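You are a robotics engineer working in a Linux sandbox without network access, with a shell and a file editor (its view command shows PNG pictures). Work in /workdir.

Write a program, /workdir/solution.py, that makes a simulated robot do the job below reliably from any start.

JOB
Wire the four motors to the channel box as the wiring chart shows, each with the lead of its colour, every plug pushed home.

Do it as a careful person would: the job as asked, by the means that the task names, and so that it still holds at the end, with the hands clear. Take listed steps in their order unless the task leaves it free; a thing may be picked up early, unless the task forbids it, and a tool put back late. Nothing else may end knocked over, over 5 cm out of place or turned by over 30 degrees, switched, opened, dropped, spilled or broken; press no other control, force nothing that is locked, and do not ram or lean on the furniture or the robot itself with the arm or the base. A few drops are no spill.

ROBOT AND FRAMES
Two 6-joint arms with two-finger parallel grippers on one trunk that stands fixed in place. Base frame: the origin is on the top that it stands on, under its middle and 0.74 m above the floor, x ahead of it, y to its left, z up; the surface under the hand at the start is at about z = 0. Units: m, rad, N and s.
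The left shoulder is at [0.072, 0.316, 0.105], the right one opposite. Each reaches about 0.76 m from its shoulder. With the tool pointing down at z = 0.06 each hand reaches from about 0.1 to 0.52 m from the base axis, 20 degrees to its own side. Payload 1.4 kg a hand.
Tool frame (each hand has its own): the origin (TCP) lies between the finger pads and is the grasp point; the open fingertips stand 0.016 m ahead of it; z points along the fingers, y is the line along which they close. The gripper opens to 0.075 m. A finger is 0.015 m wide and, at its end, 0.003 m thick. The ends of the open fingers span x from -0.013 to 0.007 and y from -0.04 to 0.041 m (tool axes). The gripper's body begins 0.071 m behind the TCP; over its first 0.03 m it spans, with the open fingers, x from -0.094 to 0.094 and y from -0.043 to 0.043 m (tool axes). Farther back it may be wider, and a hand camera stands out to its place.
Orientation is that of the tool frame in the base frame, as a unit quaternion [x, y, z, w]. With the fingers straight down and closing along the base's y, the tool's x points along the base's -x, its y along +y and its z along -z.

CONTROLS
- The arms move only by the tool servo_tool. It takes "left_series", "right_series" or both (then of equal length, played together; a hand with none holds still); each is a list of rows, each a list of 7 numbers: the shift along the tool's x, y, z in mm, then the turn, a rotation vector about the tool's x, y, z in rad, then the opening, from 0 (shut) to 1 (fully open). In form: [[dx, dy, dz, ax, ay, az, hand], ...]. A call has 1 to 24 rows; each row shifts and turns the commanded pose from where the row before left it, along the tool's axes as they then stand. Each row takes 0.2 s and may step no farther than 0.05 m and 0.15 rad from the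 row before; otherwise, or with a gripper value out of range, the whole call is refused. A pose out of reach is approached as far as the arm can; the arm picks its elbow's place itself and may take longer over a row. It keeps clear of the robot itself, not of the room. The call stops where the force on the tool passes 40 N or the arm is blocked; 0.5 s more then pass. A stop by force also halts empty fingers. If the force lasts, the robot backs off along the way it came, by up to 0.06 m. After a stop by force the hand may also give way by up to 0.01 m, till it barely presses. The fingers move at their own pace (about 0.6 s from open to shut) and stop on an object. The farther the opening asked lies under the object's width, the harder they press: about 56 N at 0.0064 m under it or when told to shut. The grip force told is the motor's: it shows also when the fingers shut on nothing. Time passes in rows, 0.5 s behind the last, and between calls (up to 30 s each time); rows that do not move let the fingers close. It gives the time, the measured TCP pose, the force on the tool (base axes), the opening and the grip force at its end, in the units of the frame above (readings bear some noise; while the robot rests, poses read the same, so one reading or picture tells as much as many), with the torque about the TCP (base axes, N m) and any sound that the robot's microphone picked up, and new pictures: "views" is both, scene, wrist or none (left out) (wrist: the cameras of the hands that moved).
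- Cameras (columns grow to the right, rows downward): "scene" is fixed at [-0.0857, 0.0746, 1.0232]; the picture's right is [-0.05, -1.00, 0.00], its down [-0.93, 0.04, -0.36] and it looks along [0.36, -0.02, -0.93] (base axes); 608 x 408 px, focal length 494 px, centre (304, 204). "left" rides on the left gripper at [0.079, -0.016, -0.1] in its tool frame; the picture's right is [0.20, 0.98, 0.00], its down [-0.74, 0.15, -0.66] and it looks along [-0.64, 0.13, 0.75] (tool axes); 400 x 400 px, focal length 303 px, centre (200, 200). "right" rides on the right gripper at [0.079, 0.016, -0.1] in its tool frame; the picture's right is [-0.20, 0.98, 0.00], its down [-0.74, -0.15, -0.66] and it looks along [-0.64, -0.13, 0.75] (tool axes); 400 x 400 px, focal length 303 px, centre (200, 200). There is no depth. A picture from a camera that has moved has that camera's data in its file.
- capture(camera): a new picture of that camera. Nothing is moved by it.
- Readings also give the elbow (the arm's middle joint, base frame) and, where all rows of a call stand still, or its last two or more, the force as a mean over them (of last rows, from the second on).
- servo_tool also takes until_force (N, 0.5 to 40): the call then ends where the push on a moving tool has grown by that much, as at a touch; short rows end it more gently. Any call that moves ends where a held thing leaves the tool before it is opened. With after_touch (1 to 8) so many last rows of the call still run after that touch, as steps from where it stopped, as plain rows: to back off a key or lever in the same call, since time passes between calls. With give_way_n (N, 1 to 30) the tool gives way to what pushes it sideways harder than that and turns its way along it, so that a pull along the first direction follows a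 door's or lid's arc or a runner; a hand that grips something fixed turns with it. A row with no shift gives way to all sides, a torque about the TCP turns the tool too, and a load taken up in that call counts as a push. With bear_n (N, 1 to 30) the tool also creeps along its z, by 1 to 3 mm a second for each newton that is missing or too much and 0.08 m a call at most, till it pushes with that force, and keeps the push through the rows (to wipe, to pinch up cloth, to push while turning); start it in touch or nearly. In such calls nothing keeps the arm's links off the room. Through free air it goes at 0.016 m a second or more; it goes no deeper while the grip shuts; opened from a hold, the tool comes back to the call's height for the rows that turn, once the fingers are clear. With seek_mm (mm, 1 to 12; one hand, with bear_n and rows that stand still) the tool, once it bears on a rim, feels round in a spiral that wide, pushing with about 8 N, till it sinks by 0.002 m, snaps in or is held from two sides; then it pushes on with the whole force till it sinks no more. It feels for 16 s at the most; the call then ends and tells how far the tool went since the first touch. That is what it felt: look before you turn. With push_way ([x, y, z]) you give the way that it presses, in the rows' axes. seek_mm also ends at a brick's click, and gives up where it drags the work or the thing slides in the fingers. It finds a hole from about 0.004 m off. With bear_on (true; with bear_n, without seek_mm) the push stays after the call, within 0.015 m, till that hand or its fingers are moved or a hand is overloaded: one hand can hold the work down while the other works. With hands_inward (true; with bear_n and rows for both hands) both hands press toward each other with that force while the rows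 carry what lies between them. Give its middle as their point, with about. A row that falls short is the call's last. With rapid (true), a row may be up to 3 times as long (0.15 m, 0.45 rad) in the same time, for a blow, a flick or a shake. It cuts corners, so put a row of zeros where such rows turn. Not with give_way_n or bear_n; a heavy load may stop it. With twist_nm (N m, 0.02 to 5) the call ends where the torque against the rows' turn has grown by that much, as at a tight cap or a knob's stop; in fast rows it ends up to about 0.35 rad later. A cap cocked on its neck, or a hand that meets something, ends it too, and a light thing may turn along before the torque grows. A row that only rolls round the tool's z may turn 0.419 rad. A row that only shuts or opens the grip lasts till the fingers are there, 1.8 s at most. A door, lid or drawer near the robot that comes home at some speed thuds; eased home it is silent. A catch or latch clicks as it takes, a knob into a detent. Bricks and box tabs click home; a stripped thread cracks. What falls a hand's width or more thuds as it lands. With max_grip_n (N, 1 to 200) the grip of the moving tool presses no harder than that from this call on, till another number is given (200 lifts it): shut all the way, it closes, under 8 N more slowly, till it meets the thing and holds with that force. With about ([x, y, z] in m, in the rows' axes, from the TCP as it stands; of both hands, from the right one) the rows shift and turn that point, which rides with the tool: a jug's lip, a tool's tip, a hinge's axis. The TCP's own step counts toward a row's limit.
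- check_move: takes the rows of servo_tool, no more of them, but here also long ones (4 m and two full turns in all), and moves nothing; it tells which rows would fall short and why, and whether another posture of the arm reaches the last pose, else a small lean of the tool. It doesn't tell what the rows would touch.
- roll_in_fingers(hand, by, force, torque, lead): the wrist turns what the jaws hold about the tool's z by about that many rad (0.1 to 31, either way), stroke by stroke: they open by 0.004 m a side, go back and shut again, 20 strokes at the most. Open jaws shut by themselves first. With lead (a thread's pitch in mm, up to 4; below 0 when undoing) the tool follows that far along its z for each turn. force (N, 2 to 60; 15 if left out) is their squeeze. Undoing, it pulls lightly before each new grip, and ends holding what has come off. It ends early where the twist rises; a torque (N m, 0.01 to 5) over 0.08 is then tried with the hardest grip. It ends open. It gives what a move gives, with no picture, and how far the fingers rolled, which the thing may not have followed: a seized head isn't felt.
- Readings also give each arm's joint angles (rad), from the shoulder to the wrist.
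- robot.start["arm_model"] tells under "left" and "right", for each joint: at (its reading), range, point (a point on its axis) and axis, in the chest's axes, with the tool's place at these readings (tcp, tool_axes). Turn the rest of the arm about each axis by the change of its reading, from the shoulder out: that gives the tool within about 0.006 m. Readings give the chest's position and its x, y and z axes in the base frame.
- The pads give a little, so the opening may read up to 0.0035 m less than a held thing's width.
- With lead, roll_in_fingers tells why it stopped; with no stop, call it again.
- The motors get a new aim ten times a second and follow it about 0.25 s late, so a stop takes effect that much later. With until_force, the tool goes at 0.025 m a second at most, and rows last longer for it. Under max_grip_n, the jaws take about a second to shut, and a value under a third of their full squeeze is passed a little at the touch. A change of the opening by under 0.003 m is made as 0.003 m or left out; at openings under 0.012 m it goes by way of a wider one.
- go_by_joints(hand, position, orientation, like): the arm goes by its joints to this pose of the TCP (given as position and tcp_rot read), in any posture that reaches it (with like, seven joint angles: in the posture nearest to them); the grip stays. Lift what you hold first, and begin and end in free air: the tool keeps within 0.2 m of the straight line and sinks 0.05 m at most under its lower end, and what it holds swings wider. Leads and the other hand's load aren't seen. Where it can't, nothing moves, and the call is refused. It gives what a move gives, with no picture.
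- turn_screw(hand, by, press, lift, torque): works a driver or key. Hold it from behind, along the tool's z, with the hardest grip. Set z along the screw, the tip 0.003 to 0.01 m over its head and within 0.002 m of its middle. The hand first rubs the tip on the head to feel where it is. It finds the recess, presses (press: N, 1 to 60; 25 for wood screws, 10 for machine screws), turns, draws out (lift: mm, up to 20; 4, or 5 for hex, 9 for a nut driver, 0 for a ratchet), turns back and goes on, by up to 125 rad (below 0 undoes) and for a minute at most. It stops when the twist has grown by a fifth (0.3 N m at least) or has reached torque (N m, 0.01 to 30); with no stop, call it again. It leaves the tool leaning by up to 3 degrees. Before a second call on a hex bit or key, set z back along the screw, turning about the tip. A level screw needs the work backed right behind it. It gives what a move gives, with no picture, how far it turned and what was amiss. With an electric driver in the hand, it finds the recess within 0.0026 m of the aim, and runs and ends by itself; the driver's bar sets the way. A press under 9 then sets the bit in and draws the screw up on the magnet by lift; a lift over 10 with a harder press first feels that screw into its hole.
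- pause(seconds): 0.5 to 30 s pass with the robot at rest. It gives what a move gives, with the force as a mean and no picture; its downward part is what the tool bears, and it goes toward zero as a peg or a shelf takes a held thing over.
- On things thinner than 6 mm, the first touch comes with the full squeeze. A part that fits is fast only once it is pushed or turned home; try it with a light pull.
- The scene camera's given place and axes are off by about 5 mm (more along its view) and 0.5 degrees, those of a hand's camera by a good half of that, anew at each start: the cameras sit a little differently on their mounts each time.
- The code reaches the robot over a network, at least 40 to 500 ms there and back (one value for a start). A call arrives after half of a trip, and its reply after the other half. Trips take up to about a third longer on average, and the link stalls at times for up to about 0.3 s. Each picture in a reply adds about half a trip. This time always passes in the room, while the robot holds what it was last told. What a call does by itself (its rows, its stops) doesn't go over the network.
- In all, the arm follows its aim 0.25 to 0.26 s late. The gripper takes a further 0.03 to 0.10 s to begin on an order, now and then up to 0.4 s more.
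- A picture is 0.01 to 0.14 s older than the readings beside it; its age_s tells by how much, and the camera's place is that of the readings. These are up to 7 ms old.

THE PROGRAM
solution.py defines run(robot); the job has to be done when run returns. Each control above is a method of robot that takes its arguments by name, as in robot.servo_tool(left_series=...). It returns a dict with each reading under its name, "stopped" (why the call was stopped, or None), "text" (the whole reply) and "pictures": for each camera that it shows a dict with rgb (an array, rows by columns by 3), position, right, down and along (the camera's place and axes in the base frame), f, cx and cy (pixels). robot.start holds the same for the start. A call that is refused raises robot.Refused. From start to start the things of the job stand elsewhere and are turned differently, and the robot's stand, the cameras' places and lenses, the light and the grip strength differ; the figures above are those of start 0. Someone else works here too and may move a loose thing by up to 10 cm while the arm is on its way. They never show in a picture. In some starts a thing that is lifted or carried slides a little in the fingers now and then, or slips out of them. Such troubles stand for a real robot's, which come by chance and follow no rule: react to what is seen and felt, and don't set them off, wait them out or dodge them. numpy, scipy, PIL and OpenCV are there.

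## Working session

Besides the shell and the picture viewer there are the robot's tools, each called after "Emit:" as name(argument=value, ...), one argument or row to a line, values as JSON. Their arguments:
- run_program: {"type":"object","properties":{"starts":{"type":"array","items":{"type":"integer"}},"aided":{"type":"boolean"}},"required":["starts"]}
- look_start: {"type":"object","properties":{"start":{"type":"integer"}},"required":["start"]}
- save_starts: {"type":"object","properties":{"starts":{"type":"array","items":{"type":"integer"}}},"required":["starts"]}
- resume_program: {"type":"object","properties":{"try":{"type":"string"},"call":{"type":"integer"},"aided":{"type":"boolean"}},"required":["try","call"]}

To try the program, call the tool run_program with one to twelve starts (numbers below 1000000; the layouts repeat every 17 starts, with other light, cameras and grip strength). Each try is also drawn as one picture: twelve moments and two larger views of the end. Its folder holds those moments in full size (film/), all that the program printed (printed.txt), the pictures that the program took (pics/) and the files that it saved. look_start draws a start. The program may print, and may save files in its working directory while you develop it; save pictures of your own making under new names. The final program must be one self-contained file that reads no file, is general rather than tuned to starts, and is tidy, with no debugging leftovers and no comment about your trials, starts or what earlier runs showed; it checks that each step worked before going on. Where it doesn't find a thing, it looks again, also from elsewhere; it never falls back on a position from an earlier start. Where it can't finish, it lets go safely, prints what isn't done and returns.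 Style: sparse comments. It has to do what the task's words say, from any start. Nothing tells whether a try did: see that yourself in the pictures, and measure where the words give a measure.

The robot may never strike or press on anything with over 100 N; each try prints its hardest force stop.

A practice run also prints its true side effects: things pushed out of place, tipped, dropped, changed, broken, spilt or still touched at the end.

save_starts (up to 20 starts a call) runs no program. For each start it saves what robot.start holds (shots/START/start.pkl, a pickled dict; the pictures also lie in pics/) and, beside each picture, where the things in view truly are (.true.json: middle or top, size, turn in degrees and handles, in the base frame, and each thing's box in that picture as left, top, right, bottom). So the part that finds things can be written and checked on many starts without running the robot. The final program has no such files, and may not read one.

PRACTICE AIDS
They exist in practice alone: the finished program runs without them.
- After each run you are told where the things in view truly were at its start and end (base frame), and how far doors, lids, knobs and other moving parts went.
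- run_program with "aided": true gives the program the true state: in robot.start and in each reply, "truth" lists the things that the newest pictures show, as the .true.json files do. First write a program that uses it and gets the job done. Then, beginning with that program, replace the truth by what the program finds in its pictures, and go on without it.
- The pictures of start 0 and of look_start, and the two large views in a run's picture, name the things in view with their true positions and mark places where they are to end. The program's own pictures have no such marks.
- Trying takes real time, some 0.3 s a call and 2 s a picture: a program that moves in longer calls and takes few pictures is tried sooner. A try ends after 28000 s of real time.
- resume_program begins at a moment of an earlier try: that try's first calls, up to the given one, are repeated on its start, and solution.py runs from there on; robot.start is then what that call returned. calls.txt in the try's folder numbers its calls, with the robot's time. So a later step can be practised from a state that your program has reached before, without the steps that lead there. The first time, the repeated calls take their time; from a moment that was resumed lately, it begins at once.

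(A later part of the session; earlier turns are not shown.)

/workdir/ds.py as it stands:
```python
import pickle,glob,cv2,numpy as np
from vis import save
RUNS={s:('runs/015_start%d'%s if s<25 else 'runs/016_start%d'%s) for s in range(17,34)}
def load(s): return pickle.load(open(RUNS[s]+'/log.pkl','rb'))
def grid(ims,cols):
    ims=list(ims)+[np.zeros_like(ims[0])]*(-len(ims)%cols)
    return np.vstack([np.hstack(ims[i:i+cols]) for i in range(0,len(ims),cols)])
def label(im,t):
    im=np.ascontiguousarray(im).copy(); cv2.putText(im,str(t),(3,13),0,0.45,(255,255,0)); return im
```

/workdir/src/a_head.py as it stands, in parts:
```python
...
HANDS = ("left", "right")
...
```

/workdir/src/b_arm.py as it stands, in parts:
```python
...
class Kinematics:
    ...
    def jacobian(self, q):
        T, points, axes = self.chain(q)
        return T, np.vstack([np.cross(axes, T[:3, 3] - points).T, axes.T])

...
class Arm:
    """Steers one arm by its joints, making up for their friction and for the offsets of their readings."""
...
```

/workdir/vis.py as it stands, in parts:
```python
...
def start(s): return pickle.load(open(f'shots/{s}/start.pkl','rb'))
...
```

```bash
cd /workdir && grep -E " (wiring|do|result|SETBACK|STOP|HEARD) " runs/020_start2[15]/out.txt -h | cut -c1-200; grep -h LAG runs/020_start21/replies.txt | tail -45
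```

```text
20 46 wiring {'red': ['2', 'WINCH'], 'black': ['4', 'RIGHT'], 'green': ['FAN', '3'], 'blue': ['LEFT', '1']} [0.405 0.209 0.036] [-1.1 0.2 -0.5 0.9 -0.1 -1.4] [1.5 0.1 -0.2 -3.4 -0.0 1.6]
22 52 do black RIGHT right
52 103 HEARD snap
54 106 result RIGHT [0.000 0.000] True err black right [0.005 0.264 -0.217] [-0.3 1.0 0.1] seated [0.162 0.250 0.152] held [-1.5 0.1 -0.5] [-0.0 1.2 0.0]
58 114 do black 4 right
75 144 SETBACK a pose is out of reach
83 158 do black 4 left
87 165 SETBACK the black plug is not where it was
91 173 do black 4 left
93 176 SETBACK no free way was found
96 180 do red WINCH right
96 180 SETBACK no free way was found
96 180 SETBACK no free way was found
96 180 SETBACK no free way was found
96 180 SETBACK no free way was found
96 180 SETBACK no free way was found
96 180 SETBACK no free way was found
96 180 SETBACK no free way was found
96 180 SETBACK no free way was found
96 180 SETBACK no free way was found
96 180 SETBACK no free way was found
96 180 SETBACK no free way was found
96 180 SETBACK no free way was found
96 180 SETBACK no free way was found
96 180 SETBACK no free way was found
96 180 SETBACK no free way was found
96 180 SETBACK no free way was found
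96 180 SETBACK no free way was found
96 180 SETBACK no free way was found
20 48 wiring {'red': ['2', 'WINCH'], 'black': ['4', 'RIGHT'], 'green': ['FAN', '3'], 'blue': ['LEFT', '1']} [0.394 0.221 -0.009] [0.9 -0.2 -0.3 0.0 0.6 1.6] [-1.5 0.3 0.4 1.7 -1.2 -1.3]
22 53 do red WINCH right
47 97 HEARD snap
49 99 result WINCH [0.000 0.000] True err red right [-0.229 0.202 -0.173] [-0.4 0.6 0.0] seated [-0.079 0.178 -0.031] held [-3.3 0.0 -0.3] [-0.037 0.109 0.212]
53 109 do black RIGHT right
83 161 HEARD snap
85 164 result RIGHT [0.000 0.000] True err black right [1.3 0.7 -0.7] [-0.3 1.1 0.4] seated [1.7 0.6 -0.4] held [-0.8 0.0 -0.4] [-0.1 -1.8 -0.2]
89 173 do red 2 ('right', False, array([0.2, 0.1, 0. ]), np.float64(24.57911113593919))
106 205 do black 4 ('right', False, array([0.2, 0.2, 0. ]), np.float64(24.56011934410362))
129 247 do black 4 ('right', False, array([0.2, 0.2, 0. ]), np.float64(24.5614473904965))
152 288 do red 2 ('right', False, array([0.2, 0.1, 0. ]), np.float64(24.546346152836758))
169 320 do black 4 ('right', False, array([0.2, 0.2, 0. ]), np.float64(24.530163541540734))
193 362 do red 2 ('right', False, array([0.2, 0.1, 0. ]), np.float64(24.516555094805668))
210 395 do red 2 ('right', False, array([0.2, 0.1, 0. ]), np.float64(24.509259976701117))
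227 427 do red 2 left
256 483 HEARD snap
258 486 result 2 [0.000 0.000] True err red left [2.4 -0.2 -0.8] [-0.165 0.478 -0.411] seated [2.3 -0.0 -0.7] held [-0.512 0.047 -0.083] [-0.1 -1.8 0.2]
263 498 do black 4 ('right', False, array([0.2, 0.2, 0. ]), np.float64(24.47791680416158))
286 540 do black 4 left
313 591 HEARD snap
315 594 result 4 [0.000 0.000] True err black left [2.7 0.4 -0.4] [-0.5 0.7 -0.7] seated [2.4 0.6 -0.3] held [0.7 -0.0 -0.5] [-0.0 -0.7 0.2]
323 614 do green 3 left
356 678 HEARD snap
358 680 result 3 [0.000 0.000] True err green left [0.594 0.475 -0.177] [-0.118 0.468 -0.562] seated [0.5 0.7 0.0] held [1.1 -0.1 -0.2] [0.067 -0.103 -0.056]
362 690 do blue 1 left
394 744 HEARD snap
396 747 result 1 [0.000 0.000] True err blue left [1.6 0.4 -0.3] [-0.1 0.7 -0.1] seated [1.2 0.4 0.1] held [-1.7 -0.1 -0.9] [-0.073 -0.022 0.334]
400 756 do green FAN left
428 808 HEARD snap
430 810 result FAN [0.000 0.000] True err green left [-0.544 0.076 0.564] [0.425 0.473 0.211] seated [-0.8 0.1 1.0] held [-2.0 -0.1 -0.7] [-0.095 -0.018 0.265]
434 820 do blue LEFT left
467 875 HEARD snap
469 878 result LEFT [0.000 0.000] True err blue left [2.2 0.5 -0.5] [0.217 0.383 -0.304] seated [2.2 0.6 -0.3] held [-0.1 -0.1 -0.7] [-0.071 -0.122 0.212]
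LAG 48 right q [0.92, 0.69, 1.26, 0.89, 2.0, 0.81] lag [-31.0, 21.0, -31.0, -55.0, 68.0, -14.0]
LAG 49 right q [0.92, 0.69, 1.26, 0.89, 2.0, 0.81] lag [-46.0, 20.0, -40.0, -83.0, 102.0, -17.0]
LAG 50 right q [0.91, 0.7, 1.25, 0.9, 2.0, 0.8] lag [-60.0, 20.0, -46.0, -119.0, 143.0, -14.0]
LAG 51 right q [0.91, 0.7, 1.23, 0.9, 2.0, 0.8] lag [-72.0, 16.0, -45.0, -147.0, 164.0, -16.0]
LAG 52 right q [0.9, 0.71, 1.23, 0.9, 2.0, 0.8] lag [-75.0, 13.0, -47.0, -161.0, 190.0, -15.0]
LAG 53 right q [0.91, 0.72, 1.21, 0.93, 1.99, 0.79] lag [-8.0, 23.0, -9.0, -3.0, -13.0, -16.0]
LAG 54 right q [0.91, 0.72, 1.21, 0.93, 1.98, 0.79] lag [-7.0, 24.0, -10.0, -2.0, -11.0, -14.0]
LAG 55 right q [0.9, 0.72, 1.21, 0.93, 1.98, 0.79] lag [-6.0, 24.0, -10.0, -3.0, -11.0, -15.0]
LAG 56 right q [0.9, 0.72, 1.09, 1.06, 1.98, 0.79] lag [1.0, -12.0, -21.0, 22.0, 0.0, 0.0]
LAG 57 right q [1.08, 0.54, 1.12, 1.27, 1.48, -0.34] lag [9.0, 10.0, -5.0, 9.0, -22.0, -15.0]
LAG 58 right q [1.08, 0.54, 1.12, 1.27, 1.48, -0.34] lag [9.0, 8.0, -2.0, 6.0, -22.0, -15.0]
LAG 59 right q [1.08, 0.66, 1.26, 0.86, 1.29, -0.6] lag [-2.0, 16.0, 10.0, -19.0, -20.0, -15.0]
LAG 60 right q [1.08, 0.66, 1.26, 0.86, 1.29, -0.6] lag [-2.0, 18.0, 7.0, -15.0, -20.0, -15.0]
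LAG 61 right q [1.09, 0.68, 1.28, 0.79, 1.28, -0.59] lag [5.0, 23.0, 20.0, -22.0, -23.0, 12.0]
LAG 62 right q [1.09, 0.68, 1.28, 0.79, 1.28, -0.59] lag [5.0, 22.0, 20.0, -21.0, -23.0, 12.0]
LAG 63 right q [1.09, 0.69, 1.33, 0.74, 1.27, -0.6] lag [9.0, 24.0, 23.0, -27.0, -17.0, -14.0]
LAG 64 right q [1.09, 0.69, 1.33, 0.73, 1.27, -0.6] lag [9.0, 26.0, 26.0, -27.0, -17.0, -15.0]
LAG 65 right q [1.09, 0.69, 1.34, 0.73, 1.27, -0.6] lag [9.0, 30.0, 31.0, -34.0, -17.0, -15.0]
LAG 66 right q [1.09, 0.69, 1.34, 0.73, 1.27, -0.6] lag [9.0, 30.0, 31.0, -34.0, -17.0, -15.0]
LAG 67 right q [1.09, 0.69, 1.31, 0.75, 1.26, -0.6] lag [3.0, -29.0, -11.0, 15.0, 1.0, -2.0]
LAG 68 right q [1.09, 0.68, 1.35, 0.75, 1.27, -0.6] lag [6.0, -35.0, 12.0, 5.0, 20.0, 16.0]
LAG 69 right q [1.09, 0.68, 1.34, 0.75, 1.27, -0.6] lag [4.0, -38.0, 26.0, -32.0, 9.0, 13.0]
LAG 70 right q [1.09, 0.68, 1.34, 0.74, 1.27, -0.6] lag [3.0, -35.0, 33.0, -38.0, 10.0, 15.0]
LAG 71 right q [1.09, 0.68, 1.35, 0.74, 1.27, -0.6] lag [3.0, -29.0, 33.0, -39.0, 10.0, 14.0]
LAG 72 right q [1.09, 0.68, 1.35, 0.74, 1.27, -0.6] lag [3.0, -29.0, 33.0, -39.0, 10.0, 14.0]
LAG 73 right q [1.09, 0.68, 1.36, 0.73, 1.27, -0.59] lag [3.0, -26.0, 29.0, -31.0, 15.0, 10.0]
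LAG 74 right q [1.03, 1.01, 0.47, 1.36, 1.97, 0.91] lag [-4.0, -11.0, 74.0, -18.0, 20.0, 18.0]
LAG 75 right q [1.03, 1.01, 0.48, 1.36, 1.97, 0.92] lag [-4.0, -11.0, 72.0, -18.0, 19.0, 16.0]
LAG 76 right q [1.12, 0.9, 0.92, 1.13, 2.02, 0.99] lag [5.0, -40.0, 17.0, -28.0, 20.0, 17.0]
LAG 77 right q [1.13, 0.89, 0.96, 1.1, 2.04, 1.0] lag [7.0, -34.0, 28.0, -42.0, 24.0, 18.0]
LAG 78 right q [1.13, 0.89, 0.97, 1.08, 2.04, 1.0] lag [6.0, -28.0, 29.0, -43.0, 20.0, 18.0]
LAG 79 right q [1.13, 0.88, 0.98, 1.08, 2.04, 1.0] lag [6.0, -25.0, 33.0, -48.0, 19.0, 17.0]
LAG 80 right q [1.13, 0.89, 0.97, 1.08, 2.04, 1.0] lag [8.0, -29.0, 40.0, -54.0, 19.0, 21.0]
LAG 81 right q [1.12, 0.98, 0.63, 1.35, 2.04, 0.99] lag [3.0, -68.0, 173.0, -109.0, 2.0, 8.0]
LAG 82 right q [1.12, 1.1, 0.35, 1.49, 2.03, 0.97] lag [-27.0, -612.0, 766.0, -215.0, -567.0, -1321.0]
LAG 83 right q [1.12, 1.09, 0.38, 1.48, 2.03, 0.97] lag [-27.0, -600.0, 733.0, -202.0, -567.0, -1321.0]
LAG 85 right q [1.14, 0.64, 1.31, 1.07, 2.08, 1.21] lag [-1182.0, -935.0, 537.0, 185.0, -532.0, -1254.0]
LAG 86 left q [0.37, -0.35, 2.12, 0.99, 1.88, 0.71] lag [312.0, 264.0, 113.0, -333.0, 104.0, 176.0]
LAG 87 left q [0.36, -0.35, 2.12, 0.99, 1.88, 0.71] lag [313.0, 263.0, 113.0, -332.0, 102.0, 172.0]
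LAG 88 left q [-1.04, -0.03, 1.33, 1.51, 1.49, -0.18] lag [359.0, -215.0, 484.0, -282.0, 66.0, 191.0]
LAG 90 right q [1.21, 1.19, 0.4, 1.36, 2.09, 1.0] lag [-121.0, -644.0, 720.0, -81.0, -628.0, -1357.0]
LAG 91 right q [1.21, 1.18, 0.42, 1.34, 2.09, 1.0] lag [-121.0, -632.0, 697.0, -67.0, -628.0, -1355.0]
LAG 93 right q [1.24, 0.7, 1.33, 0.75, 2.16, 1.11] lag [-1276.0, -995.0, 519.0, 499.0, -610.0, -1158.0]
LAG 95 right q [1.31, 1.26, 0.27, 1.44, 2.28, 0.72] lag [-217.0, -717.0, 843.0, -168.0, -817.0, -1070.0]
LAG 96 right q [1.31, 1.25, 0.3, 1.44, 2.27, 0.72] lag [-217.0, -707.0, 823.0, -158.0, -815.0, -1069.0]
```

```bash
cd /workdir && grep -n -E "^---|out of reach" runs/020_start21/replies.txt | grep -B1 "out of reach" | cut -c1-250; grep -n -E "^---|out of reach" runs/020_start25/replies.txt | grep -B1 "out of reach" | cut -c1-250; sed -n '/ do black 4 right/,/^83 /p' runs/020_start21/out.txt | grep -v -E "plugfit" | cut -c1-160; python - <<'E'
import pickle,numpy as np
s=pickle.load(open('shots/0/start.pkl','rb'))
print(s.keys()); print(np.round(s['arm_model']['right']['range'],3))
E
```

```text
1860:--- 80 servo_tool {'right_series': 2}
1880:right hand out of reach, approached as far as the arm can: row 1 (row 1: the arm can't take that pose from this posture; short by 0.0 m and 0.052 rad)
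--
1909:--- 82 servo_tool {'right_series': 17}
1927:right hand out of reach, approached as far as the arm can: row 1 (row 1: joint 4 at its end (1 is at the shoulder); short by 0.004 m and 0.0 rad)
--
1956:--- 84 servo_tool {'right_series': 24}
1974:right hand out of reach, approached as far as the arm can: row 2 (row 2: joint 4 at its end (1 is at the shoulder); short by 0.006 m and 0.07 rad)
--
2002:--- 86 servo_tool {'left_series': 15}
2012:left hand out of reach, approached as far as the arm can: row 9 (row 9: the arm would meet the other arm; short by 0.032 m and 0.052 rad)
--
2073:--- 89 servo_tool {'right_series': 24}
2091:right hand out of reach, approached as far as the arm can: row 3 (row 3: joint 4 at its end (1 is at the shoulder); short by 0.029 m and 0.017 rad)
--
2143:--- 92 servo_tool {'right_series': 24}
2161:right hand out of reach, approached as far as the arm can: row 1 (row 1: the arm can't take that pose from this posture; short by 0.006 m and 0.052 rad)
--
2189:--- 94 servo_tool {'right_series': 24}
2207:right hand out of reach, approached as far as the arm can: row 3 (row 3: the arm can't take that pose from this posture; short by 0.019 m and 0.017 rad)
58 114 do black 4 right
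62 123 aim #33 share 0.94 seen 86 bloom 0.34 x [1.5 2.8 0.3] [ 0.8 -1.8  0.5] black [251.2 177.5 7.2]
64 126 touch 22.06 1.034
65 128 touch 21.97 0.08662
66 128 aim #34 share 0.87 seen 76 bloom 0.61 x [-4.5  0.7 -0.4] [-4.5 -1.  -0.5] black [251.4 172.9 10.1]
66 128 miss 4.737 [5.9 -1.9 4.8] 0.4775 10.12
70 135 touch 23.19 -0.3598
71 136 touch 22.84 0.349
72 137 aim #35 share 0.88 seen 76 bloom 0.65 x [-0.4 -1.8 -0.4] [-4.5 -1.4 -0.3] black [253.2 172.8 11.0]
72 137 miss 5.585 [0.8 0.9 5.5] 0.2662 11
73 138 gap 11
75 144 rig #36 share 0.93 seen 150 bloom 0.14 x [-2.5 -0.4 -2.5] [-0.1  0.4  0.2]
75 144 held #37 share 0.98 seen 44 bloom 0.29 x [-0.5  0.1 -0.4] [-0.   1.9  0. ] black
75 144 slid #38 share 0.69 seen 55 bloom 0.43 x [-6.3 -0.2  1.7] [-0.  -1.3  0.1] black
75 144 SETBACK a pose is out of reach
78 150 touch 22.91 0.1346
79 152 touch 22.75 0.1553
83 158 rig #39 share 0.94 seen 163 bloom 0.08 x [-0.9  0.4 -1.6] [-0.1  0.4  0.1]
dict_keys(['stopped', 'text', 'clock', 'left_position', 'left_tcp_rot', 'left_force', 'left_wrist_torque', 'left_finger_gap', 'left_grasp_force', 'left_joint angles', 'left_elbow', 'right_position', 'right_tcp_rot', 'right_force', 'right_wrist_torque', 'right_finger_gap', 'right_grasp_force', 'right_joint angles', 'right_elbow', 'chest position', 'chest axes', 'pictures', 'arm_model'])
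[[-2.583  3.019]
 [-1.536  2.059]
 [ 0.     0.   ]
 [ 0.035  3.054]
 [-1.536  1.536]
 [ 0.035  3.107]
 [-2.059  2.059]]
```

```bash
cd /workdir && awk '/^--- (73|74|76|77|79|80|81) /{p=1} /^--- (75|78|82) /{p=0} p' runs/020_start21/replies.txt | grep -E "^(---|right|LAG|clock)" | grep -v -E "mean force|elbow|allow" | cut -c1-200; grep -l go_by_joints *.py
```

```text
--- 73 servo_tool {'right_series': 2}
clock: 138.4
right_position: [0.2618, 0.144, 0.0197]
right_tcp_rot: [0.743, -0.625, -0.19, -0.145]
right_force: [4.7, 9.0, 1.0]
right_wrist_torque: [-0.07, 0.11, 0.08]
right_finger_gap: 0.011
right_grasp_force: 57.2
right_joint angles: [1.089, 0.675, 0.0, 1.356, 0.728, 1.265, -0.593]
LAG 73 right q [1.09, 0.68, 1.36, 0.73, 1.27, -0.59] lag [3.0, -26.0, 29.0, -31.0, 15.0, 10.0]
--- 74 servo_tool {'right_series': 22}
clock: 143.5
right_position: [0.358, 0.1364, 0.0872]
right_tcp_rot: [-0.028, 0.969, 0.009, 0.244]
right_force: [0.1, -0.2, 1.6]
right_wrist_torque: [0.11, 0.07, 0.14]
right_finger_gap: 0.011
right_grasp_force: 56.7
right_joint angles: [1.035, 1.011, 0.0, 0.478, 1.358, 1.972, 0.916]
LAG 74 right q [1.03, 1.01, 0.47, 1.36, 1.97, 0.91] lag [-4.0, -11.0, 74.0, -18.0, 20.0, 18.0]
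--- 76 servo_tool {'right_series': 8}
clock: 147.1
right_position: [0.3113, 0.1337, 0.0256]
right_tcp_rot: [-0.046, 0.97, -0.03, 0.238]
right_force: [5.3, 10.6, 0.1]
right_wrist_torque: [-0.12, 0.19, 0.09]
right_finger_gap: 0.011
right_grasp_force: 56.8
right_joint angles: [1.124, 0.901, 0.0, 0.925, 1.129, 2.019, 0.986]
LAG 76 right q [1.12, 0.9, 0.92, 1.13, 2.02, 0.99] lag [5.0, -40.0, 17.0, -28.0, 20.0, 17.0]
--- 77 servo_tool {'right_series': 5}
clock: 148.8
right_position: [0.3117, 0.1349, 0.0221]
right_tcp_rot: [-0.041, 0.968, -0.027, 0.246]
right_force: [7.0, 14.5, 3.1]
right_wrist_torque: [-0.06, 0.19, 0.17]
right_finger_gap: 0.011
right_grasp_force: 57.2
right_joint angles: [1.127, 0.892, 0.0, 0.956, 1.096, 2.035, 0.997]
LAG 77 right q [1.13, 0.89, 0.96, 1.1, 2.04, 1.0] lag [7.0, -34.0, 28.0, -42.0, 24.0, 18.0]
--- 79 servo_tool {'right_series': 3}
clock: 151.5
right_position: [0.3119, 0.1353, 0.0217]
right_tcp_rot: [-0.041, 0.967, -0.026, 0.25]
right_force: [5.6, 13.1, 3.5]
right_wrist_torque: [-0.06, 0.2, 0.1]
right_finger_gap: 0.011
right_grasp_force: 58.1
right_joint angles: [1.129, 0.885, 0.0, 0.972, 1.08, 2.04, 0.998]
LAG 79 right q [1.13, 0.88, 0.98, 1.08, 2.04, 1.0] lag [6.0, -25.0, 33.0, -48.0, 19.0, 17.0]
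--- 80 servo_tool {'right_series': 2}
clock: 153.4
right_position: [0.3131, 0.1345, 0.0216]
right_tcp_rot: [-0.041, 0.967, -0.027, 0.25]
right_force: [-0.1, 0.0, 0.4]
right_wrist_torque: [-0.04, -0.01, 0.01]
right_finger_gap: 0.03
right_grasp_force: 0.0
right_joint angles: [1.127, 0.887, 0.0, 0.969, 1.084, 2.04, 0.995]
right hand out of reach, approached as far as the arm can: row 1 (row 1: the arm can't take that pose from this posture; short by 0.0 m and 0.052 rad)
LAG 80 right q [1.13, 0.89, 0.97, 1.08, 2.04, 1.0] lag [8.0, -29.0, 40.0, -54.0, 19.0, 21.0]
--- 81 servo_tool {'right_series': 6}
clock: 155.3
right_position: [0.3161, 0.1374, 0.061]
right_tcp_rot: [-0.047, 0.968, -0.039, 0.243]
right_force: [-5.4, -11.8, -3.1]
right_wrist_torque: [0.11, -0.2, -0.09]
right_finger_gap: 0.03
right_grasp_force: 0.0
right_joint angles: [1.124, 0.983, 0.0, 0.632, 1.351, 2.037, 0.986]
LAG 81 right q [1.12, 0.98, 0.63, 1.35, 2.04, 0.99] lag [3.0, -68.0, 173.0, -109.0, 2.0, 8.0]
e10.py
e11.py
e6.py
e7.py
e8.py
e9.py
```

```bash
cd /workdir && cat off.py; grep -n -B3 -A6 go_by_joints e11.py | head -60; cat > t10.py <<'E'
import re,sys,pickle,ast
from off import *
run=sys.argv[1]
st=pickle.load(open('shots/%s/start.pkl'%run.split('start')[1],'rb'))
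K={h:Kinematics(st,h) for h in HANDS}
cur={}
for line in open('runs/%s/replies.txt'%run):
    if line.startswith('LAG'):
        _,n,h,_=line.split(' ',3); lag=np.array(ast.literal_eval(line.split('lag ')[1]))
        q=np.array(cur[h+'_joint angles'])[Kinematics.JOINTS]
        J=K[h].jacobian(q)[1]; w=np.r_[cur.get(h+'_mean force',cur[h+'_force']),cur[h+'_wrist_torque']]
        est=-J.T@w/Arm.STIFFNESS*1000
        print(n,h,lag.astype(int),np.round(est).astype(int),np.round(est-lag).astype(int),cur.get('oor',''))
    elif line.startswith('---'): cur={}
    elif 'out of reach' in line: cur['oor']='OOR'
    elif ': [' in line:
        k,v=line.split(': ',1); cur[k]=ast.literal_eval(v)
E
ls shots | tr '\n' ' '; python t10.py 020_start21 | head -84
```

```text
import glob
for f in sorted(glob.glob('src/[a-h]_*.py')): exec(compile(open(f).read(),f,'exec'))
from ds import *
def note(*a): pass
import time
np.set_printoptions(suppress=True,linewidth=200,precision=2)
class Fake:
    def __init__(s,start): s.start=start
    def servo_tool(s,**k): return s.next
def setup(L):
    R=Fake(L[0]); arms={h:Arm(R,h) for h in HANDS}; cams={h:HandCamera(arms[h],L[0]) for h in HANDS}
    return R,arms,cams,Rig(arms)
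def draw(fit,k=1):
    p=fit.picture; im=cv2.resize(np.clip(p.rgb*(0.6+0.4*p.free[...,None])*1.2,0,255).astype(np.uint8),None,fx=k,fy=k,interpolation=cv2.INTER_CUBIC)
    for uv,m in zip(p.pixels(apply(fit.place(fit.x),fit.points)),fit.misses): cv2.circle(im,tuple(np.round(((uv+.5)*k-.5)*8).astype(int)),6,(255,255,0) if abs(m)<1.2 else (255,0,0),-1,cv2.LINE_AA,3)
    return im[::-1,::-1]
2-    say('     truth',[(t['centre'],t['tilt']) for t in truth(o,'red plug') if t['centre'][0]>0.33],[(t['centre'],t['yaw']) for t in truth(o,'motor test rig')],o['right_wrist_torque'])
3-K=np.array([80,80,80,13,10,10.])
4-def sync(A,c,R):
5:    o=A.r.go_by_joints(hand='right',position=list(c),orientation=list(Rot.from_matrix(R).as_quat())); A.take(o); A.cp=c; A.cR=R
6-def run(robot):
7-  try:
8-    A=Arm(robot,'right'); LOG.append(robot.start); A.g=0
9-    R0=rot(np.radians([1.2,-0.3,2.3]))@orient(0,30); p=np.array([0.3656,-0.2047,0.0385])
10-    for tilt,dz in ((2.5,0.0035),(4,0.004),(2.5,0.0025)):
11-        say('TILT',tilt,dz); say('')
0 1 10 11 12 13 14 15 16 2 3 4 5 6 7 8 9 Traceback (most recent call last):
  File "/workdir/t10.py", line 4, in <module>
    st=pickle.load(open('shots/%s/start.pkl'%run.split('start')[1],'rb'))
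                   ~~~~^^^^^^^^^^^^^^^^^^^^^^^^^^^^^^^^^^^^^^^^^^^^^^^^^
FileNotFoundError: [Errno 2] No such file or directory: 'shots/21/start.pkl'
```

```bash
cd /workdir && sed -i "s|'shots/%s/start.pkl'%run.split('start')\[1\]|'shots/%d/start.pkl'%(int(run.split('start')[1])%17)|" t10.py && python t10.py 020_start21 | head -84
```

```text
1 left [ -3 -20  22 -31 -15  -8] [ -4   7  27  95  18 -16] [ -1  27   5 126  33  -8] 
2 right [ -6  -4  12 -20  21 -20] [ -5   8  21  52  49 -20] [ 1 12  9 72 28  0] 
4 left [  9   9  17 -26 -17 -15] [  4   7  10 -11 -24 -12] [-5 -2 -7 15 -7  3] 
5 left [  9  11  15 -24 -17 -15] [  4   9  13  -2 -23  -8] [-5 -2 -2 22 -6  7] 
6 left [ -9 -10  15 -24 -23 -17] [-2  8 26 78 21 -9] [  7  18  11 102  44   8] 
7 left [ -8 -10  15 -23 -20 -16] [ -2   6  23  68  22 -14] [ 6 16  8 91 42  2] 
8 left [ -5  16   0   7 -16 -17] [ -8   0 -10 -51  30 -23] [ -3 -16 -10 -58  46  -6] 
9 left [ -5  16   0   7 -16 -14] [ -8   1 -10 -62  23 -26] [ -3 -15 -10 -69  39 -12] 
10 left [  8  12  20 -12  22  18] [  4  10  12   9 -22  13] [ -4  -2  -8  21 -44  -5] 
11 left [  8  14  18 -11  23  15] [  5  10  12   3 -33  19] [ -3  -4  -6  14 -56   4] 
12 left [ 11 -11 -23 -22  22 -14] [  6 -13 -19 -44  -5   7] [ -5  -2   4 -22 -27  21] 
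13 left [ 11 -11 -22 -23  22 -14] [  7 -14 -19 -42  -5   4] [ -4  -3   3 -19 -27  18] 
14 left [ -7   7 -14  23 -18 -16] [  -2  -11  -32 -100    9  -16] [   5  -18  -18 -123   27    0] 
15 right [  3  19 -21   8  23  13] [  10  -20  -42 -182  -12   43] [   7  -39  -21 -190  -35   30] 
16 right [  3  18 -20   7  23  13] [   7  -21  -45 -198   -3   43] [   4  -39  -25 -205  -26   30] 
17 right [ -1 -17  25 -28 -23 -18] [  1  12  31 122  -6 -14] [  2  29   6 150  17   4] 
18 right [ -1 -17  25 -28 -23 -18] [  0  11  31 122 -10  -7] [  1  28   6 150  13  11] 
19 right [  6  25 -25  24  18  19] [  15  -17  -44 -196  -17   48] [   9  -42  -19 -220  -35   29] 
20 right [  6  25 -25  24  18  15] [  13  -15  -41 -187  -14   47] [   7  -40  -16 -211  -32   32] 
21 right [  9  22 -14  13 -18 -18] [   3  -20  -47 -230  -19  -32] [  -6  -42  -33 -243   -1  -14] 
22 right [  8  25 -17  16 -18 -19] [   2  -22  -48 -228  -14  -30] [  -6  -47  -31 -244    4  -11] 
23 right [ -7  15  25 -30 -22 -18] [ -2  19  13  21   5 -15] [  5   4 -12  51  27   3] 
24 right [ -6  16  20 -25 -22 -18] [ -5  16  12  18   9 -14] [ 1  0 -8 43 31  4] 
25 right [ -5  28   2 -12 -21  13] [ -3  16   2 -42   2  -7] [  2 -12   0 -30  23 -20] 
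26 right [ -5  28   1 -10 -21  13] [  -7    2  -16 -120    6  -18] [  -2  -26  -17 -110   27  -31] 
27 right [  5  29  19 -23 -19 -20] [  2  21  11   0  -3 -14] [-3 -8 -8 23 16  6] 
28 right [  5  29  22 -27 -18 -19] [  3  32  20  19   1 -10] [-2  3 -2 46 19  9] 
29 right [  4  30  32 -38 -17 -17] [ 5 46 33 58  5 -5] [ 1 16  1 96 22 12] 
30 right [  4  31  31 -37 -18 -20] [ 8 48 34 61 -4 -4] [ 4 17  3 98 14 16] 
31 right [  4 -18  -8   9   2  -1] [  -3  -30  -35 -133   -1  -17] [  -7  -12  -27 -142   -3  -16] 
32 right [  4 -34  26 -20  17 -16] [ 11  21  46 237 -13  30] [  7  55  20 257 -30  46] 
33 right [  1 -35  35 -29 -15  10] [  9  31  57 279 -31  51] [  8  66  22 308 -16  41] 
34 right [  1 -29  35 -31 -15  10] [ 11  36  60 277 -31  50] [ 10  65  25 308 -16  40] 
35 right [  1 -25  39 -37 -15  10] [  9  40  59 260 -23  49] [  8  65  20 297  -8  39] 
36 right [  1 -25  39 -37 -15  10] [ 10  38  57 252 -24  45] [  9  63  18 289  -9  35] 
37 right [  2 -22  33 -30  -5   9] [  9  36  54 243 -24  38] [  7  58  21 273 -19  29] 
38 right [-4 26  5 14 19 17] [ -1   3 -12 -85  10  26] [  3 -23 -17 -99  -9   9] 
39 right [-4 26  4 15 19 15] [  0   5  -7 -60   9  18] [  4 -21 -11 -75 -10   3] 
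40 right [ -6  23  12 -23  23 -13] [ -5   5  -8 -76  24   9] [  1 -18 -20 -53   1  22] 
41 right [  3  27  14 -19  19  11] [-2 20 14 11 -3  8] [ -5  -7   0  30 -22  -3] 
42 right [ -3  25 -18  17 -17 -13] [   8  -18  -47 -220  -17   22] [  11  -43  -29 -237    0   35] 
43 right [ -2  25 -18  17 -17 -13] [   9  -20  -47 -213  -20   26] [  11  -45  -29 -230   -3   39] 
44 right [ -5  29 -27  22 -24 -14] [   7  -22  -49 -224  -13   30] [  12  -51  -22 -246   11   44] 
45 right [ -3  25 -19  18 -18 -10] [   7  -19  -48 -225  -19   28] [  10  -44  -29 -243   -1   38] 
46 right [ -8  32 -28  16 -18 -16] [   4  -18  -49 -234  -11   24] [  12  -50  -21 -250    7   40] 
47 right [-19  22 -23 -27  32 -12] [ -15  -19  -40 -188   44   23] [   4  -41  -17 -161   12   35] 
48 right [-31  21 -31 -55  68 -14] [ -26  -26  -62 -298   79   39] [   5  -47  -31 -243   11   53] 
49 right [-46  20 -40 -83 102 -17] [ -28  -35  -74 -340   94   35] [  18  -55  -34 -257   -8   52] 
50 right [ -60   20  -46 -119  143  -14] [ -49  -30  -64 -301  148   20] [  11  -50  -18 -182    5   34] 
51 right [ -72   16  -45 -147  164  -16] [ -54  -31  -77 -366  164   23] [  18  -47  -32 -219    0   39] 
52 right [ -75   13  -47 -161  190  -15] [ -61  -19  -54 -270  181   -2] [  14  -32   -7 -109   -9   13] 
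53 right [ -8  23  -9  -3 -13 -16] [  -1  -24  -55 -258    3   28] [   7  -47  -46 -255   16   44] 
54 right [ -7  24 -10  -2 -11 -14] [   3  -17  -48 -238  -11   25] [  10  -41  -38 -236    0   39] 
55 right [ -6  24 -10  -3 -11 -15] [   2   -9  -31 -164   -9   22] [   8  -33  -21 -161    2   37] 
56 right [  1 -12 -21  22   0   0] [  5 -25 -28 -89   5  12] [   4  -13   -7 -111    5   12] 
57 right [  9  10  -5   9 -22 -15] [   2  -20  -42 -194  -16  -24] [  -7  -30  -37 -203    6   -9] 
58 right [  9   8  -2   6 -22 -15] [   2  -22  -45 -207  -11  -30] [  -7  -30  -43 -213   11  -15] 
59 right [ -2  16  10 -19 -20 -15] [  0  14   8  -1  -2 -17] [ 2 -2 -2 18 18 -2] 
60 right [ -2  18   7 -15 -20 -15] [ -1  15  11  12  -2 -14] [ 1 -3  4 27 18  1] 
61 right [  5  23  20 -22 -23  12] [  4  21  13   5 -20   7] [-1 -2 -7 27  3 -5] 
62 right [  5  22  20 -21 -23  12] [  3  21  14  15 -17  14] [-2 -1 -6 36  6  2] 
63 right [  9  24  23 -27 -17 -14] [  3  19  12   3 -10 -12] [ -6  -5 -11  30   7   2] 
64 right [  9  26  26 -27 -17 -15] [ 7 30 18  5 -9 -8] [-2  4 -8 32  8  7] 
65 right [  9  30  31 -34 -17 -15] [ 7 51 42 83  1 -1] [ -2  21  11 117  18  14] 
66 right [  9  30  31 -34 -17 -15] [ 10  52  44  93 -10   1] [  1  22  13 127   7  16] 
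67 right [  3 -29 -11  15   1  -2] [ -3 -27 -25 -61  -7  -2] [ -6   2 -14 -76  -8   0] 
68 right [  6 -35  12   5  20  16] [  7  11  39 198 -12  46] [  1  46  27 193 -32  30] 
69 right [  4 -38  26 -32   9  13] [  5   8  33 166 -12  25] [  1  46   7 198 -21  12] 
70 right [  3 -35  33 -38  10  15] [  7  15  39 179 -16  28] [  4  50   6 217 -26  13] 
71 right [  3 -29  33 -39  10  14] [  9  23  49 208 -19  38] [  6  52  16 247 -29  24] 
72 right [  3 -29  33 -39  10  14] [  8  25  50 213 -17  37] [  5  54  17 252 -27  23] 
73 right [  3 -26  29 -31  15  10] [  6  19  42 184  -7  31] [  3  45  13 215 -22  21] 
74 right [ -4 -11  74 -18  20  18] [ -2  12   5 -11  10  11] [  2  23 -69   7 -10  -7] 
75 right [ -4 -11  72 -18  19  16] [-3 15 10 24  7  8] [  1  26 -62  42 -12  -8] 
76 right [  5 -40  17 -28  20  17] [-12  16  42 242  31 -39] [-17  56  25 270  11 -56] 
77 right [  7 -34  28 -42  24  18] [-12  32  57 284  24 -42] [-19  66  29 326   0 -60] 
78 right [  6 -28  29 -43  20  18] [-16  36  58 275  29 -40] [-22  64  29 318   9 -58] 
79 right [  6 -25  33 -48  19  17] [-12  41  59 261  19 -42] [-18  66  26 309   0 -59] 
80 right [  8 -29  40 -54  19  21] [-2  4  6 27 -1 -3] [-10  33 -34  81 -20 -24] OOR
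81 right [   3  -68  173 -109    2    8] [  10  -22  -42 -260  -17   41] [   7   46 -215 -151  -19   33] 
82 right [  -27  -612   766  -215  -567 -1321] [ -4   3   8  68  -4 -24] [  23  615 -758  283  563 1297] OOR
83 right [  -27  -600   733  -202  -567 -1321] [ -6   5   8  65   2 -26] [  21  605 -725  267  569 1295] 
85 right [-1182  -935   537   185  -532 -1254] [  5  17  25  96 -35 -12] [1187  952 -512  -89  497 1242] 
86 left [ 312  264  113 -333  104  176] [  6  -6 -19 -92 -29  37] [-306 -270 -132  241 -133 -139] OORException ignored on flushing sys.stdout:
BrokenPipeError: [Errno 32] Broken pipe
```

```bash
cd /workdir && grep -E " (option (black|red)|do|SETBACK) " runs/020_start25/out.txt | cut -c1-150 | sed -n 1,75p | sed 's/np.float64//'
```

```text
22 53 option red WINCH [294.7 98.5 6.3] 92.11 5.035 ['right'] -0.9776
22 53 option red 2 [294.7 98.5 6.3] 92.11 5.035 [] -0.8576
22 53 option red WINCH [255.6 98.0 5.9] 89.99 27.32 ['right'] 0.07035
22 53 option red 2 [255.6 98.0 5.9] 89.99 27.32 [] 0.1903
22 53 option black RIGHT [238.3 188.5 5.9] 107.4 0 ['right'] -0.9532
22 53 option black 4 [238.3 188.5 5.9] 107.4 0 [] -0.8332
22 53 option black RIGHT [200.2 177.3 5.9] 106.3 3.113 ['right'] -0.6764
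22 53 option black 4 [200.2 177.3 5.9] 106.3 3.113 [] -0.5564
22 53 do red WINCH right
53 109 option red 2 [256.0 94.7 5.8] 75.41 16.95 [] -0.2459
53 109 option black RIGHT [237.3 188.1 5.8] 106.8 0.5428 ['right'] -0.9276
53 109 option black 4 [237.3 188.1 5.8] 106.8 0.5428 [] -0.8076
53 109 option black RIGHT [199.2 176.8 5.9] 105.7 0.7857 ['right'] -0.7653
53 109 option black 4 [199.2 176.8 5.9] 105.7 0.7857 [] -0.6453
53 109 do black RIGHT right
89 173 option red 2 [245.0 97.9 6.0] 72.15 0.09109 [] -0.8763
89 173 option black 4 [200.1 175.4 5.9] 94.01 0.1435 [] -0.6948
89 173 do red 2 ('right', False, array([0.2, 0.1, 0. ]), (24.57911113593919))
106 205 option red 2 [243.1 104.2 5.6] 57.44 0.394 [] 0.1434
106 205 option black 4 [200.2 176.8 6.0] 86.73 0 [] -0.7008
106 205 do black 4 ('right', False, array([0.2, 0.2, 0. ]), (24.56011934410362))
129 247 option red 2 [242.9 104.4 6.0] 58.39 0 [] 0.1282
129 247 option black 4 [214.4 183.8 5.9] 75.23 0 [] -0.7577
129 247 do black 4 ('right', False, array([0.2, 0.2, 0. ]), (24.5614473904965))
152 288 option red 2 [241.1 105.3 5.4] 59.25 0 [] 0.1354
152 288 option black 4 [214.3 187.6 5.7] 74.86 0 [] 0.2427
152 288 do red 2 ('right', False, array([0.2, 0.1, 0. ]), (24.546346152836758))
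169 320 option red 2 [244.9 111.2 5.6] 56.25 0 [] 1.12
169 320 option black 4 [215.0 190.8 5.7] 73.95 0 [] 0.24
169 320 do black 4 ('right', False, array([0.2, 0.2, 0. ]), (24.530163541540734))
193 362 option red 2 [245.2 111.3 5.5] 56.3 0 [] 1.119
193 362 option black 4 [215.8 194.4 5.7] 73.97 0 [] 1.237
193 362 do red 2 ('right', False, array([0.2, 0.1, 0. ]), (24.516555094805668))
210 395 option red 2 [243.1 115.3 5.8] 56.72 0 [] 1.128
210 395 option black 4 [215.8 194.7 6.0] 74.73 0 [] 1.237
210 395 do red 2 ('right', False, array([0.2, 0.1, 0. ]), (24.509259976701117))
227 427 option red 2 [243.8 122.1 5.8] 54.52 0 ['left'] 1.025
227 427 option black 4 [216.1 195.4 5.6] 73.95 0 [] 1.236
227 427 do red 2 left
263 498 option black 4 [218.6 205.3 5.7] 71.25 0 [] 0.2256
263 498 do black 4 ('right', False, array([0.2, 0.2, 0. ]), (24.47791680416158))
286 540 option black 4 [246.0 208.9 5.9] 60.92 0 ['left'] -0.984
286 540 do black 4 left
323 614 do green 3 left
362 690 do blue 1 left
400 756 do green FAN left
434 820 do blue LEFT left
```

View /workdir/runs/020_start25/film.png

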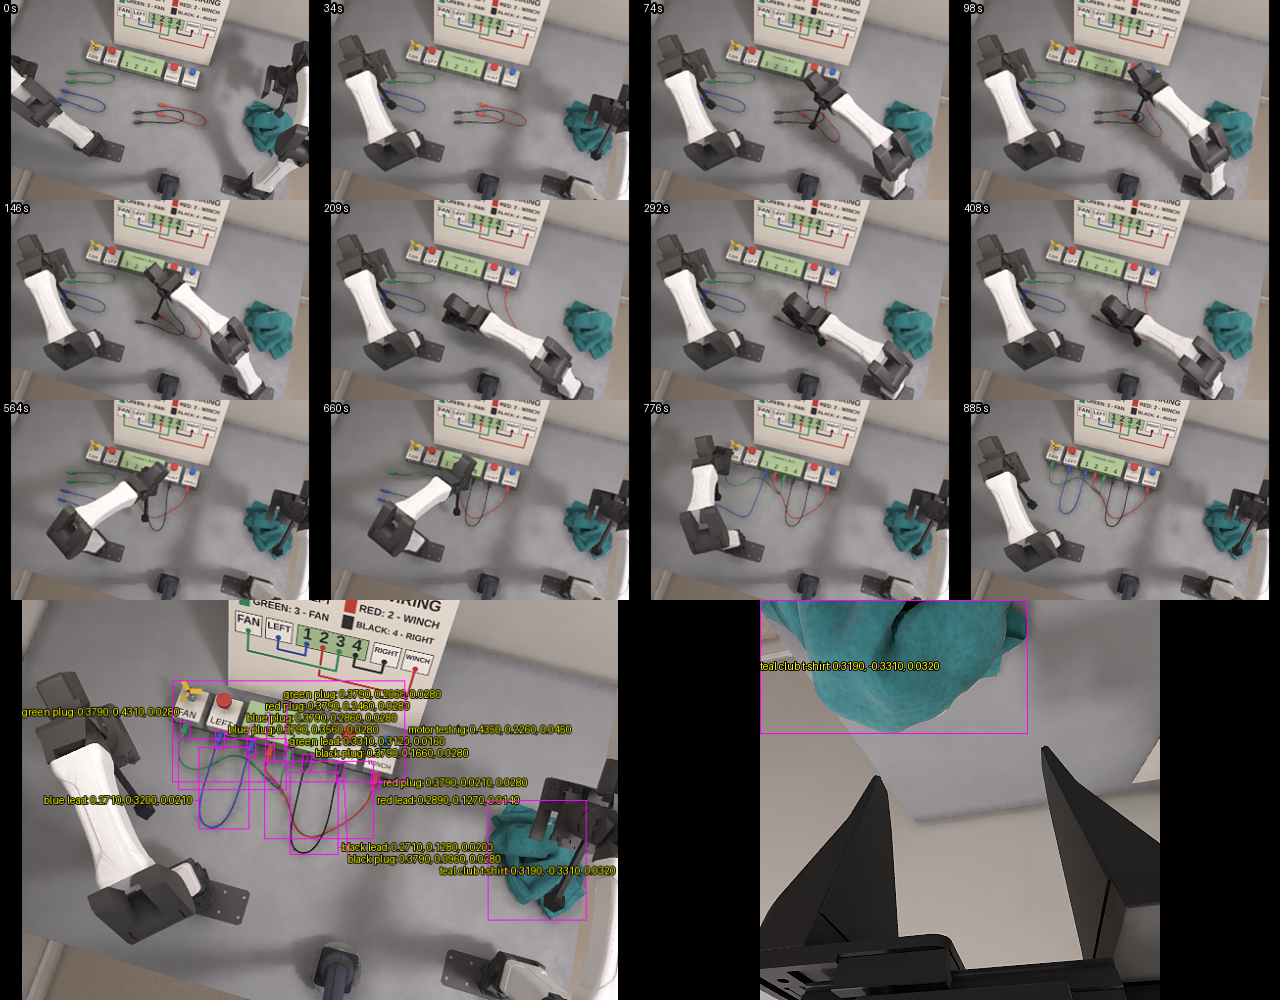

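```bash
cd /workdir && sed -n '/^89 168 do/,/^127 /p' runs/019_start24/out.txt | grep -E " (touch|miss|aim|do|SETBACK) " | cut -c1-150; echo; sed -n '/^587 1115 do/,/^618 /p' runs/019_start25/out.txt | grep -E " (touch|miss|aim|do|SETBACK) " | cut -c1-150; grep -h " miss " runs/019_start27/out.txt runs/019_start24/out.txt | cut -c1-80
```

```text
89 168 do black RIGHT right
93 177 aim #48 share 0.88 seen 82 bloom 0.21 x [ 0.1 -0.1 -0.3] [ 1.  -2.6  0.5] black [185.4 -25.1 6.0]
95 181 touch 21.78 2.93
96 182 touch 20.65 1.125
97 183 touch 20.45 0.2027
98 184 aim #49 share 0.86 seen 78 bloom 0.50 x [-5.3  0.4 -0.4] [-3.6 -1.  -1.7] black [189.1 -28.8 8.6]
98 184 miss 3.111 [11.7 -3.2 3.6] 2.265 8.56
102 191 touch 23.7 2.543
103 192 touch 22.21 1.497
104 193 touch 20.76 1.444
105 194 touch 20.36 0.4031
106 195 aim #50 share 0.84 seen 77 bloom 0.49 x [-1.7 -0.4 -0.3] [-3.  -1.4 -0.4] black [190.7 -29.6 8.3]
106 195 miss 2.835 [5.7 -4.0 3.2] 0.7851 8.286
110 201 touch 25.15 1.836
111 202 touch 23.24 1.913
112 204 touch 21.1 2.146
113 205 touch 20.07 1.024
114 206 touch 19.96 0.1066
115 207 aim #51 share 0.86 seen 77 bloom 0.43 x [-0.5 -0.2 -0.3] [-3.1 -1.3 -1.3] black [191.2 -29.9 8.0]
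115 207 miss 2.536 [4.5 -4.5 2.9] 1.424 8.028
117 211 SETBACK the fingers could not be set around the black plug
119 215 do black RIGHT right
121 220 SETBACK the black plug lies out of this hand's reach
123 225 do black RIGHT right
125 231 SETBACK the black plug lies out of this hand's reach

587 1115 do red 2 left
592 1128 aim #246 share 1.00 seen 75 bloom 0.03 x [1.3 0.8 0.1] [-1.8 -0.5 -0.2] red [339.3 -8.5 5.8]
594 1132 touch 21.26 2.9
595 1133 touch 19.46 1.799
596 1135 touch 18.96 0.4991
597 1136 aim #247 share 0.99 seen 74 bloom 0.18 x [-2.1 -0.1 -0.3] [-1.2 -0.1 -0.2] red [337.2 -8.6 7.0]
597 1136 miss 1.518 [3.8 -2.8 1.8] 0.04228 7.025
601 1142 touch 22.25 1.395
602 1144 touch 20.65 1.597
603 1145 touch 19.46 1.192
604 1146 touch 19.36 0.102
605 1147 aim #248 share 0.99 seen 74 bloom 0.14 x [-0.4 -0.7 -0.2] [-1.5  0.1 -0.2] red [336.8 -9.3 7.5]
605 1147 miss 1.914 [3.4 -2.4 2.2] 0.195 7.478
609 1154 touch 23.35 1.297
610 1155 touch 21.15 2.198
611 1156 touch 19.26 1.893
612 1158 touch 18.96 0.2933
613 1158 aim #249 share 0.97 seen 74 bloom 0.14 x [-0.4 -0.5 -0.2] [-1.8 -0.  -0.5] red [336.4 -9.9 7.1]
613 1158 miss 1.518 [3.1 -2.4 1.8] 0.5687 7.079
615 1162 SETBACK the fingers could not be set around the red plug
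30 62 miss 2.191 [3.7 -0.7 2.1] 0.08116 7.5
36 69 miss 3.415 [0.5 1.0 3.3] 0.1924 8.886
66 118 miss 2.203 [5.4 -1.3 2.3] 0.4116 7.491
72 126 miss 3.96 [0.1 0.3 4.0] -0.2603 9.353
90 160 miss 5.951 [4.4 2.3 5.9] -1.026 11.32
97 169 miss 6.022 [0.7 -0.5 6.1] 0.3124 11.44
127 217 miss 1.211 [1.2 -0.4 1.1] -1.865 6.967
158 266 miss 1.329 [-0.3 -0.7 1.4] -4.404 7.032
196 331 miss 0.4182 [2.2 0.7 0.4] 0.1197 5.885
225 378 miss 0.8068 [2.2 -0.7 0.7] -0.371 6.23
257 431 miss 1.609 [3.3 0.9 1.5] -0.2009 7.023
264 440 miss 1.216 [0.6 2.3 1.2] 0.1302 6.729
293 486 miss 0.4408 [1.9 -0.6 0.5] -0.7313 5.918
32 70 miss 2.427 [2.5 -1.5 2.4] -0.4872 7.809
64 125 miss 2.606 [1.2 -0.0 2.5] 0.2096 8.011
98 184 miss 3.111 [11.7 -3.2 3.6] 2.265 8.56
106 195 miss 2.835 [5.7 -4.0 3.2] 0.7851 8.286
115 207 miss 2.536 [4.5 -4.5 2.9] 1.424 8.028
135 250 miss 3.046 [2.7 0.4 3.0] 0.7671 8.541
171 313 miss 2.574 [1.7 3.3 2.7] -1.252 7.944
206 382 miss 4.382 [1.3 3.0 4.5] 0.3838 9.873
239 439 miss 1.714 [3.4 -0.5 1.7] -0.5649 7.03
246 449 miss 1.838 [1.8 -0.9 1.8] -0.04388 7.144
277 506 miss 2.476 [3.4 -1.7 2.6] 0.01533 8.011
284 515 miss 2.448 [1.7 -0.9 2.5] -0.5703 7.993
302 550 miss 2.156 [3.1 -0.9 2.1] -0.5646 7.454
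309 559 miss 2.515 [1.0 -2.2 2.5] 0.5715 7.809
339 614 miss 2.467 [4.6 -1.7 2.7] -0.4374 8.049
345 622 miss 3.259 [1.5 0.3 3.3] -0.1412 8.751
364 662 miss 7.232 [-2.3 2.1 7.0] 0.4064 12.69
```

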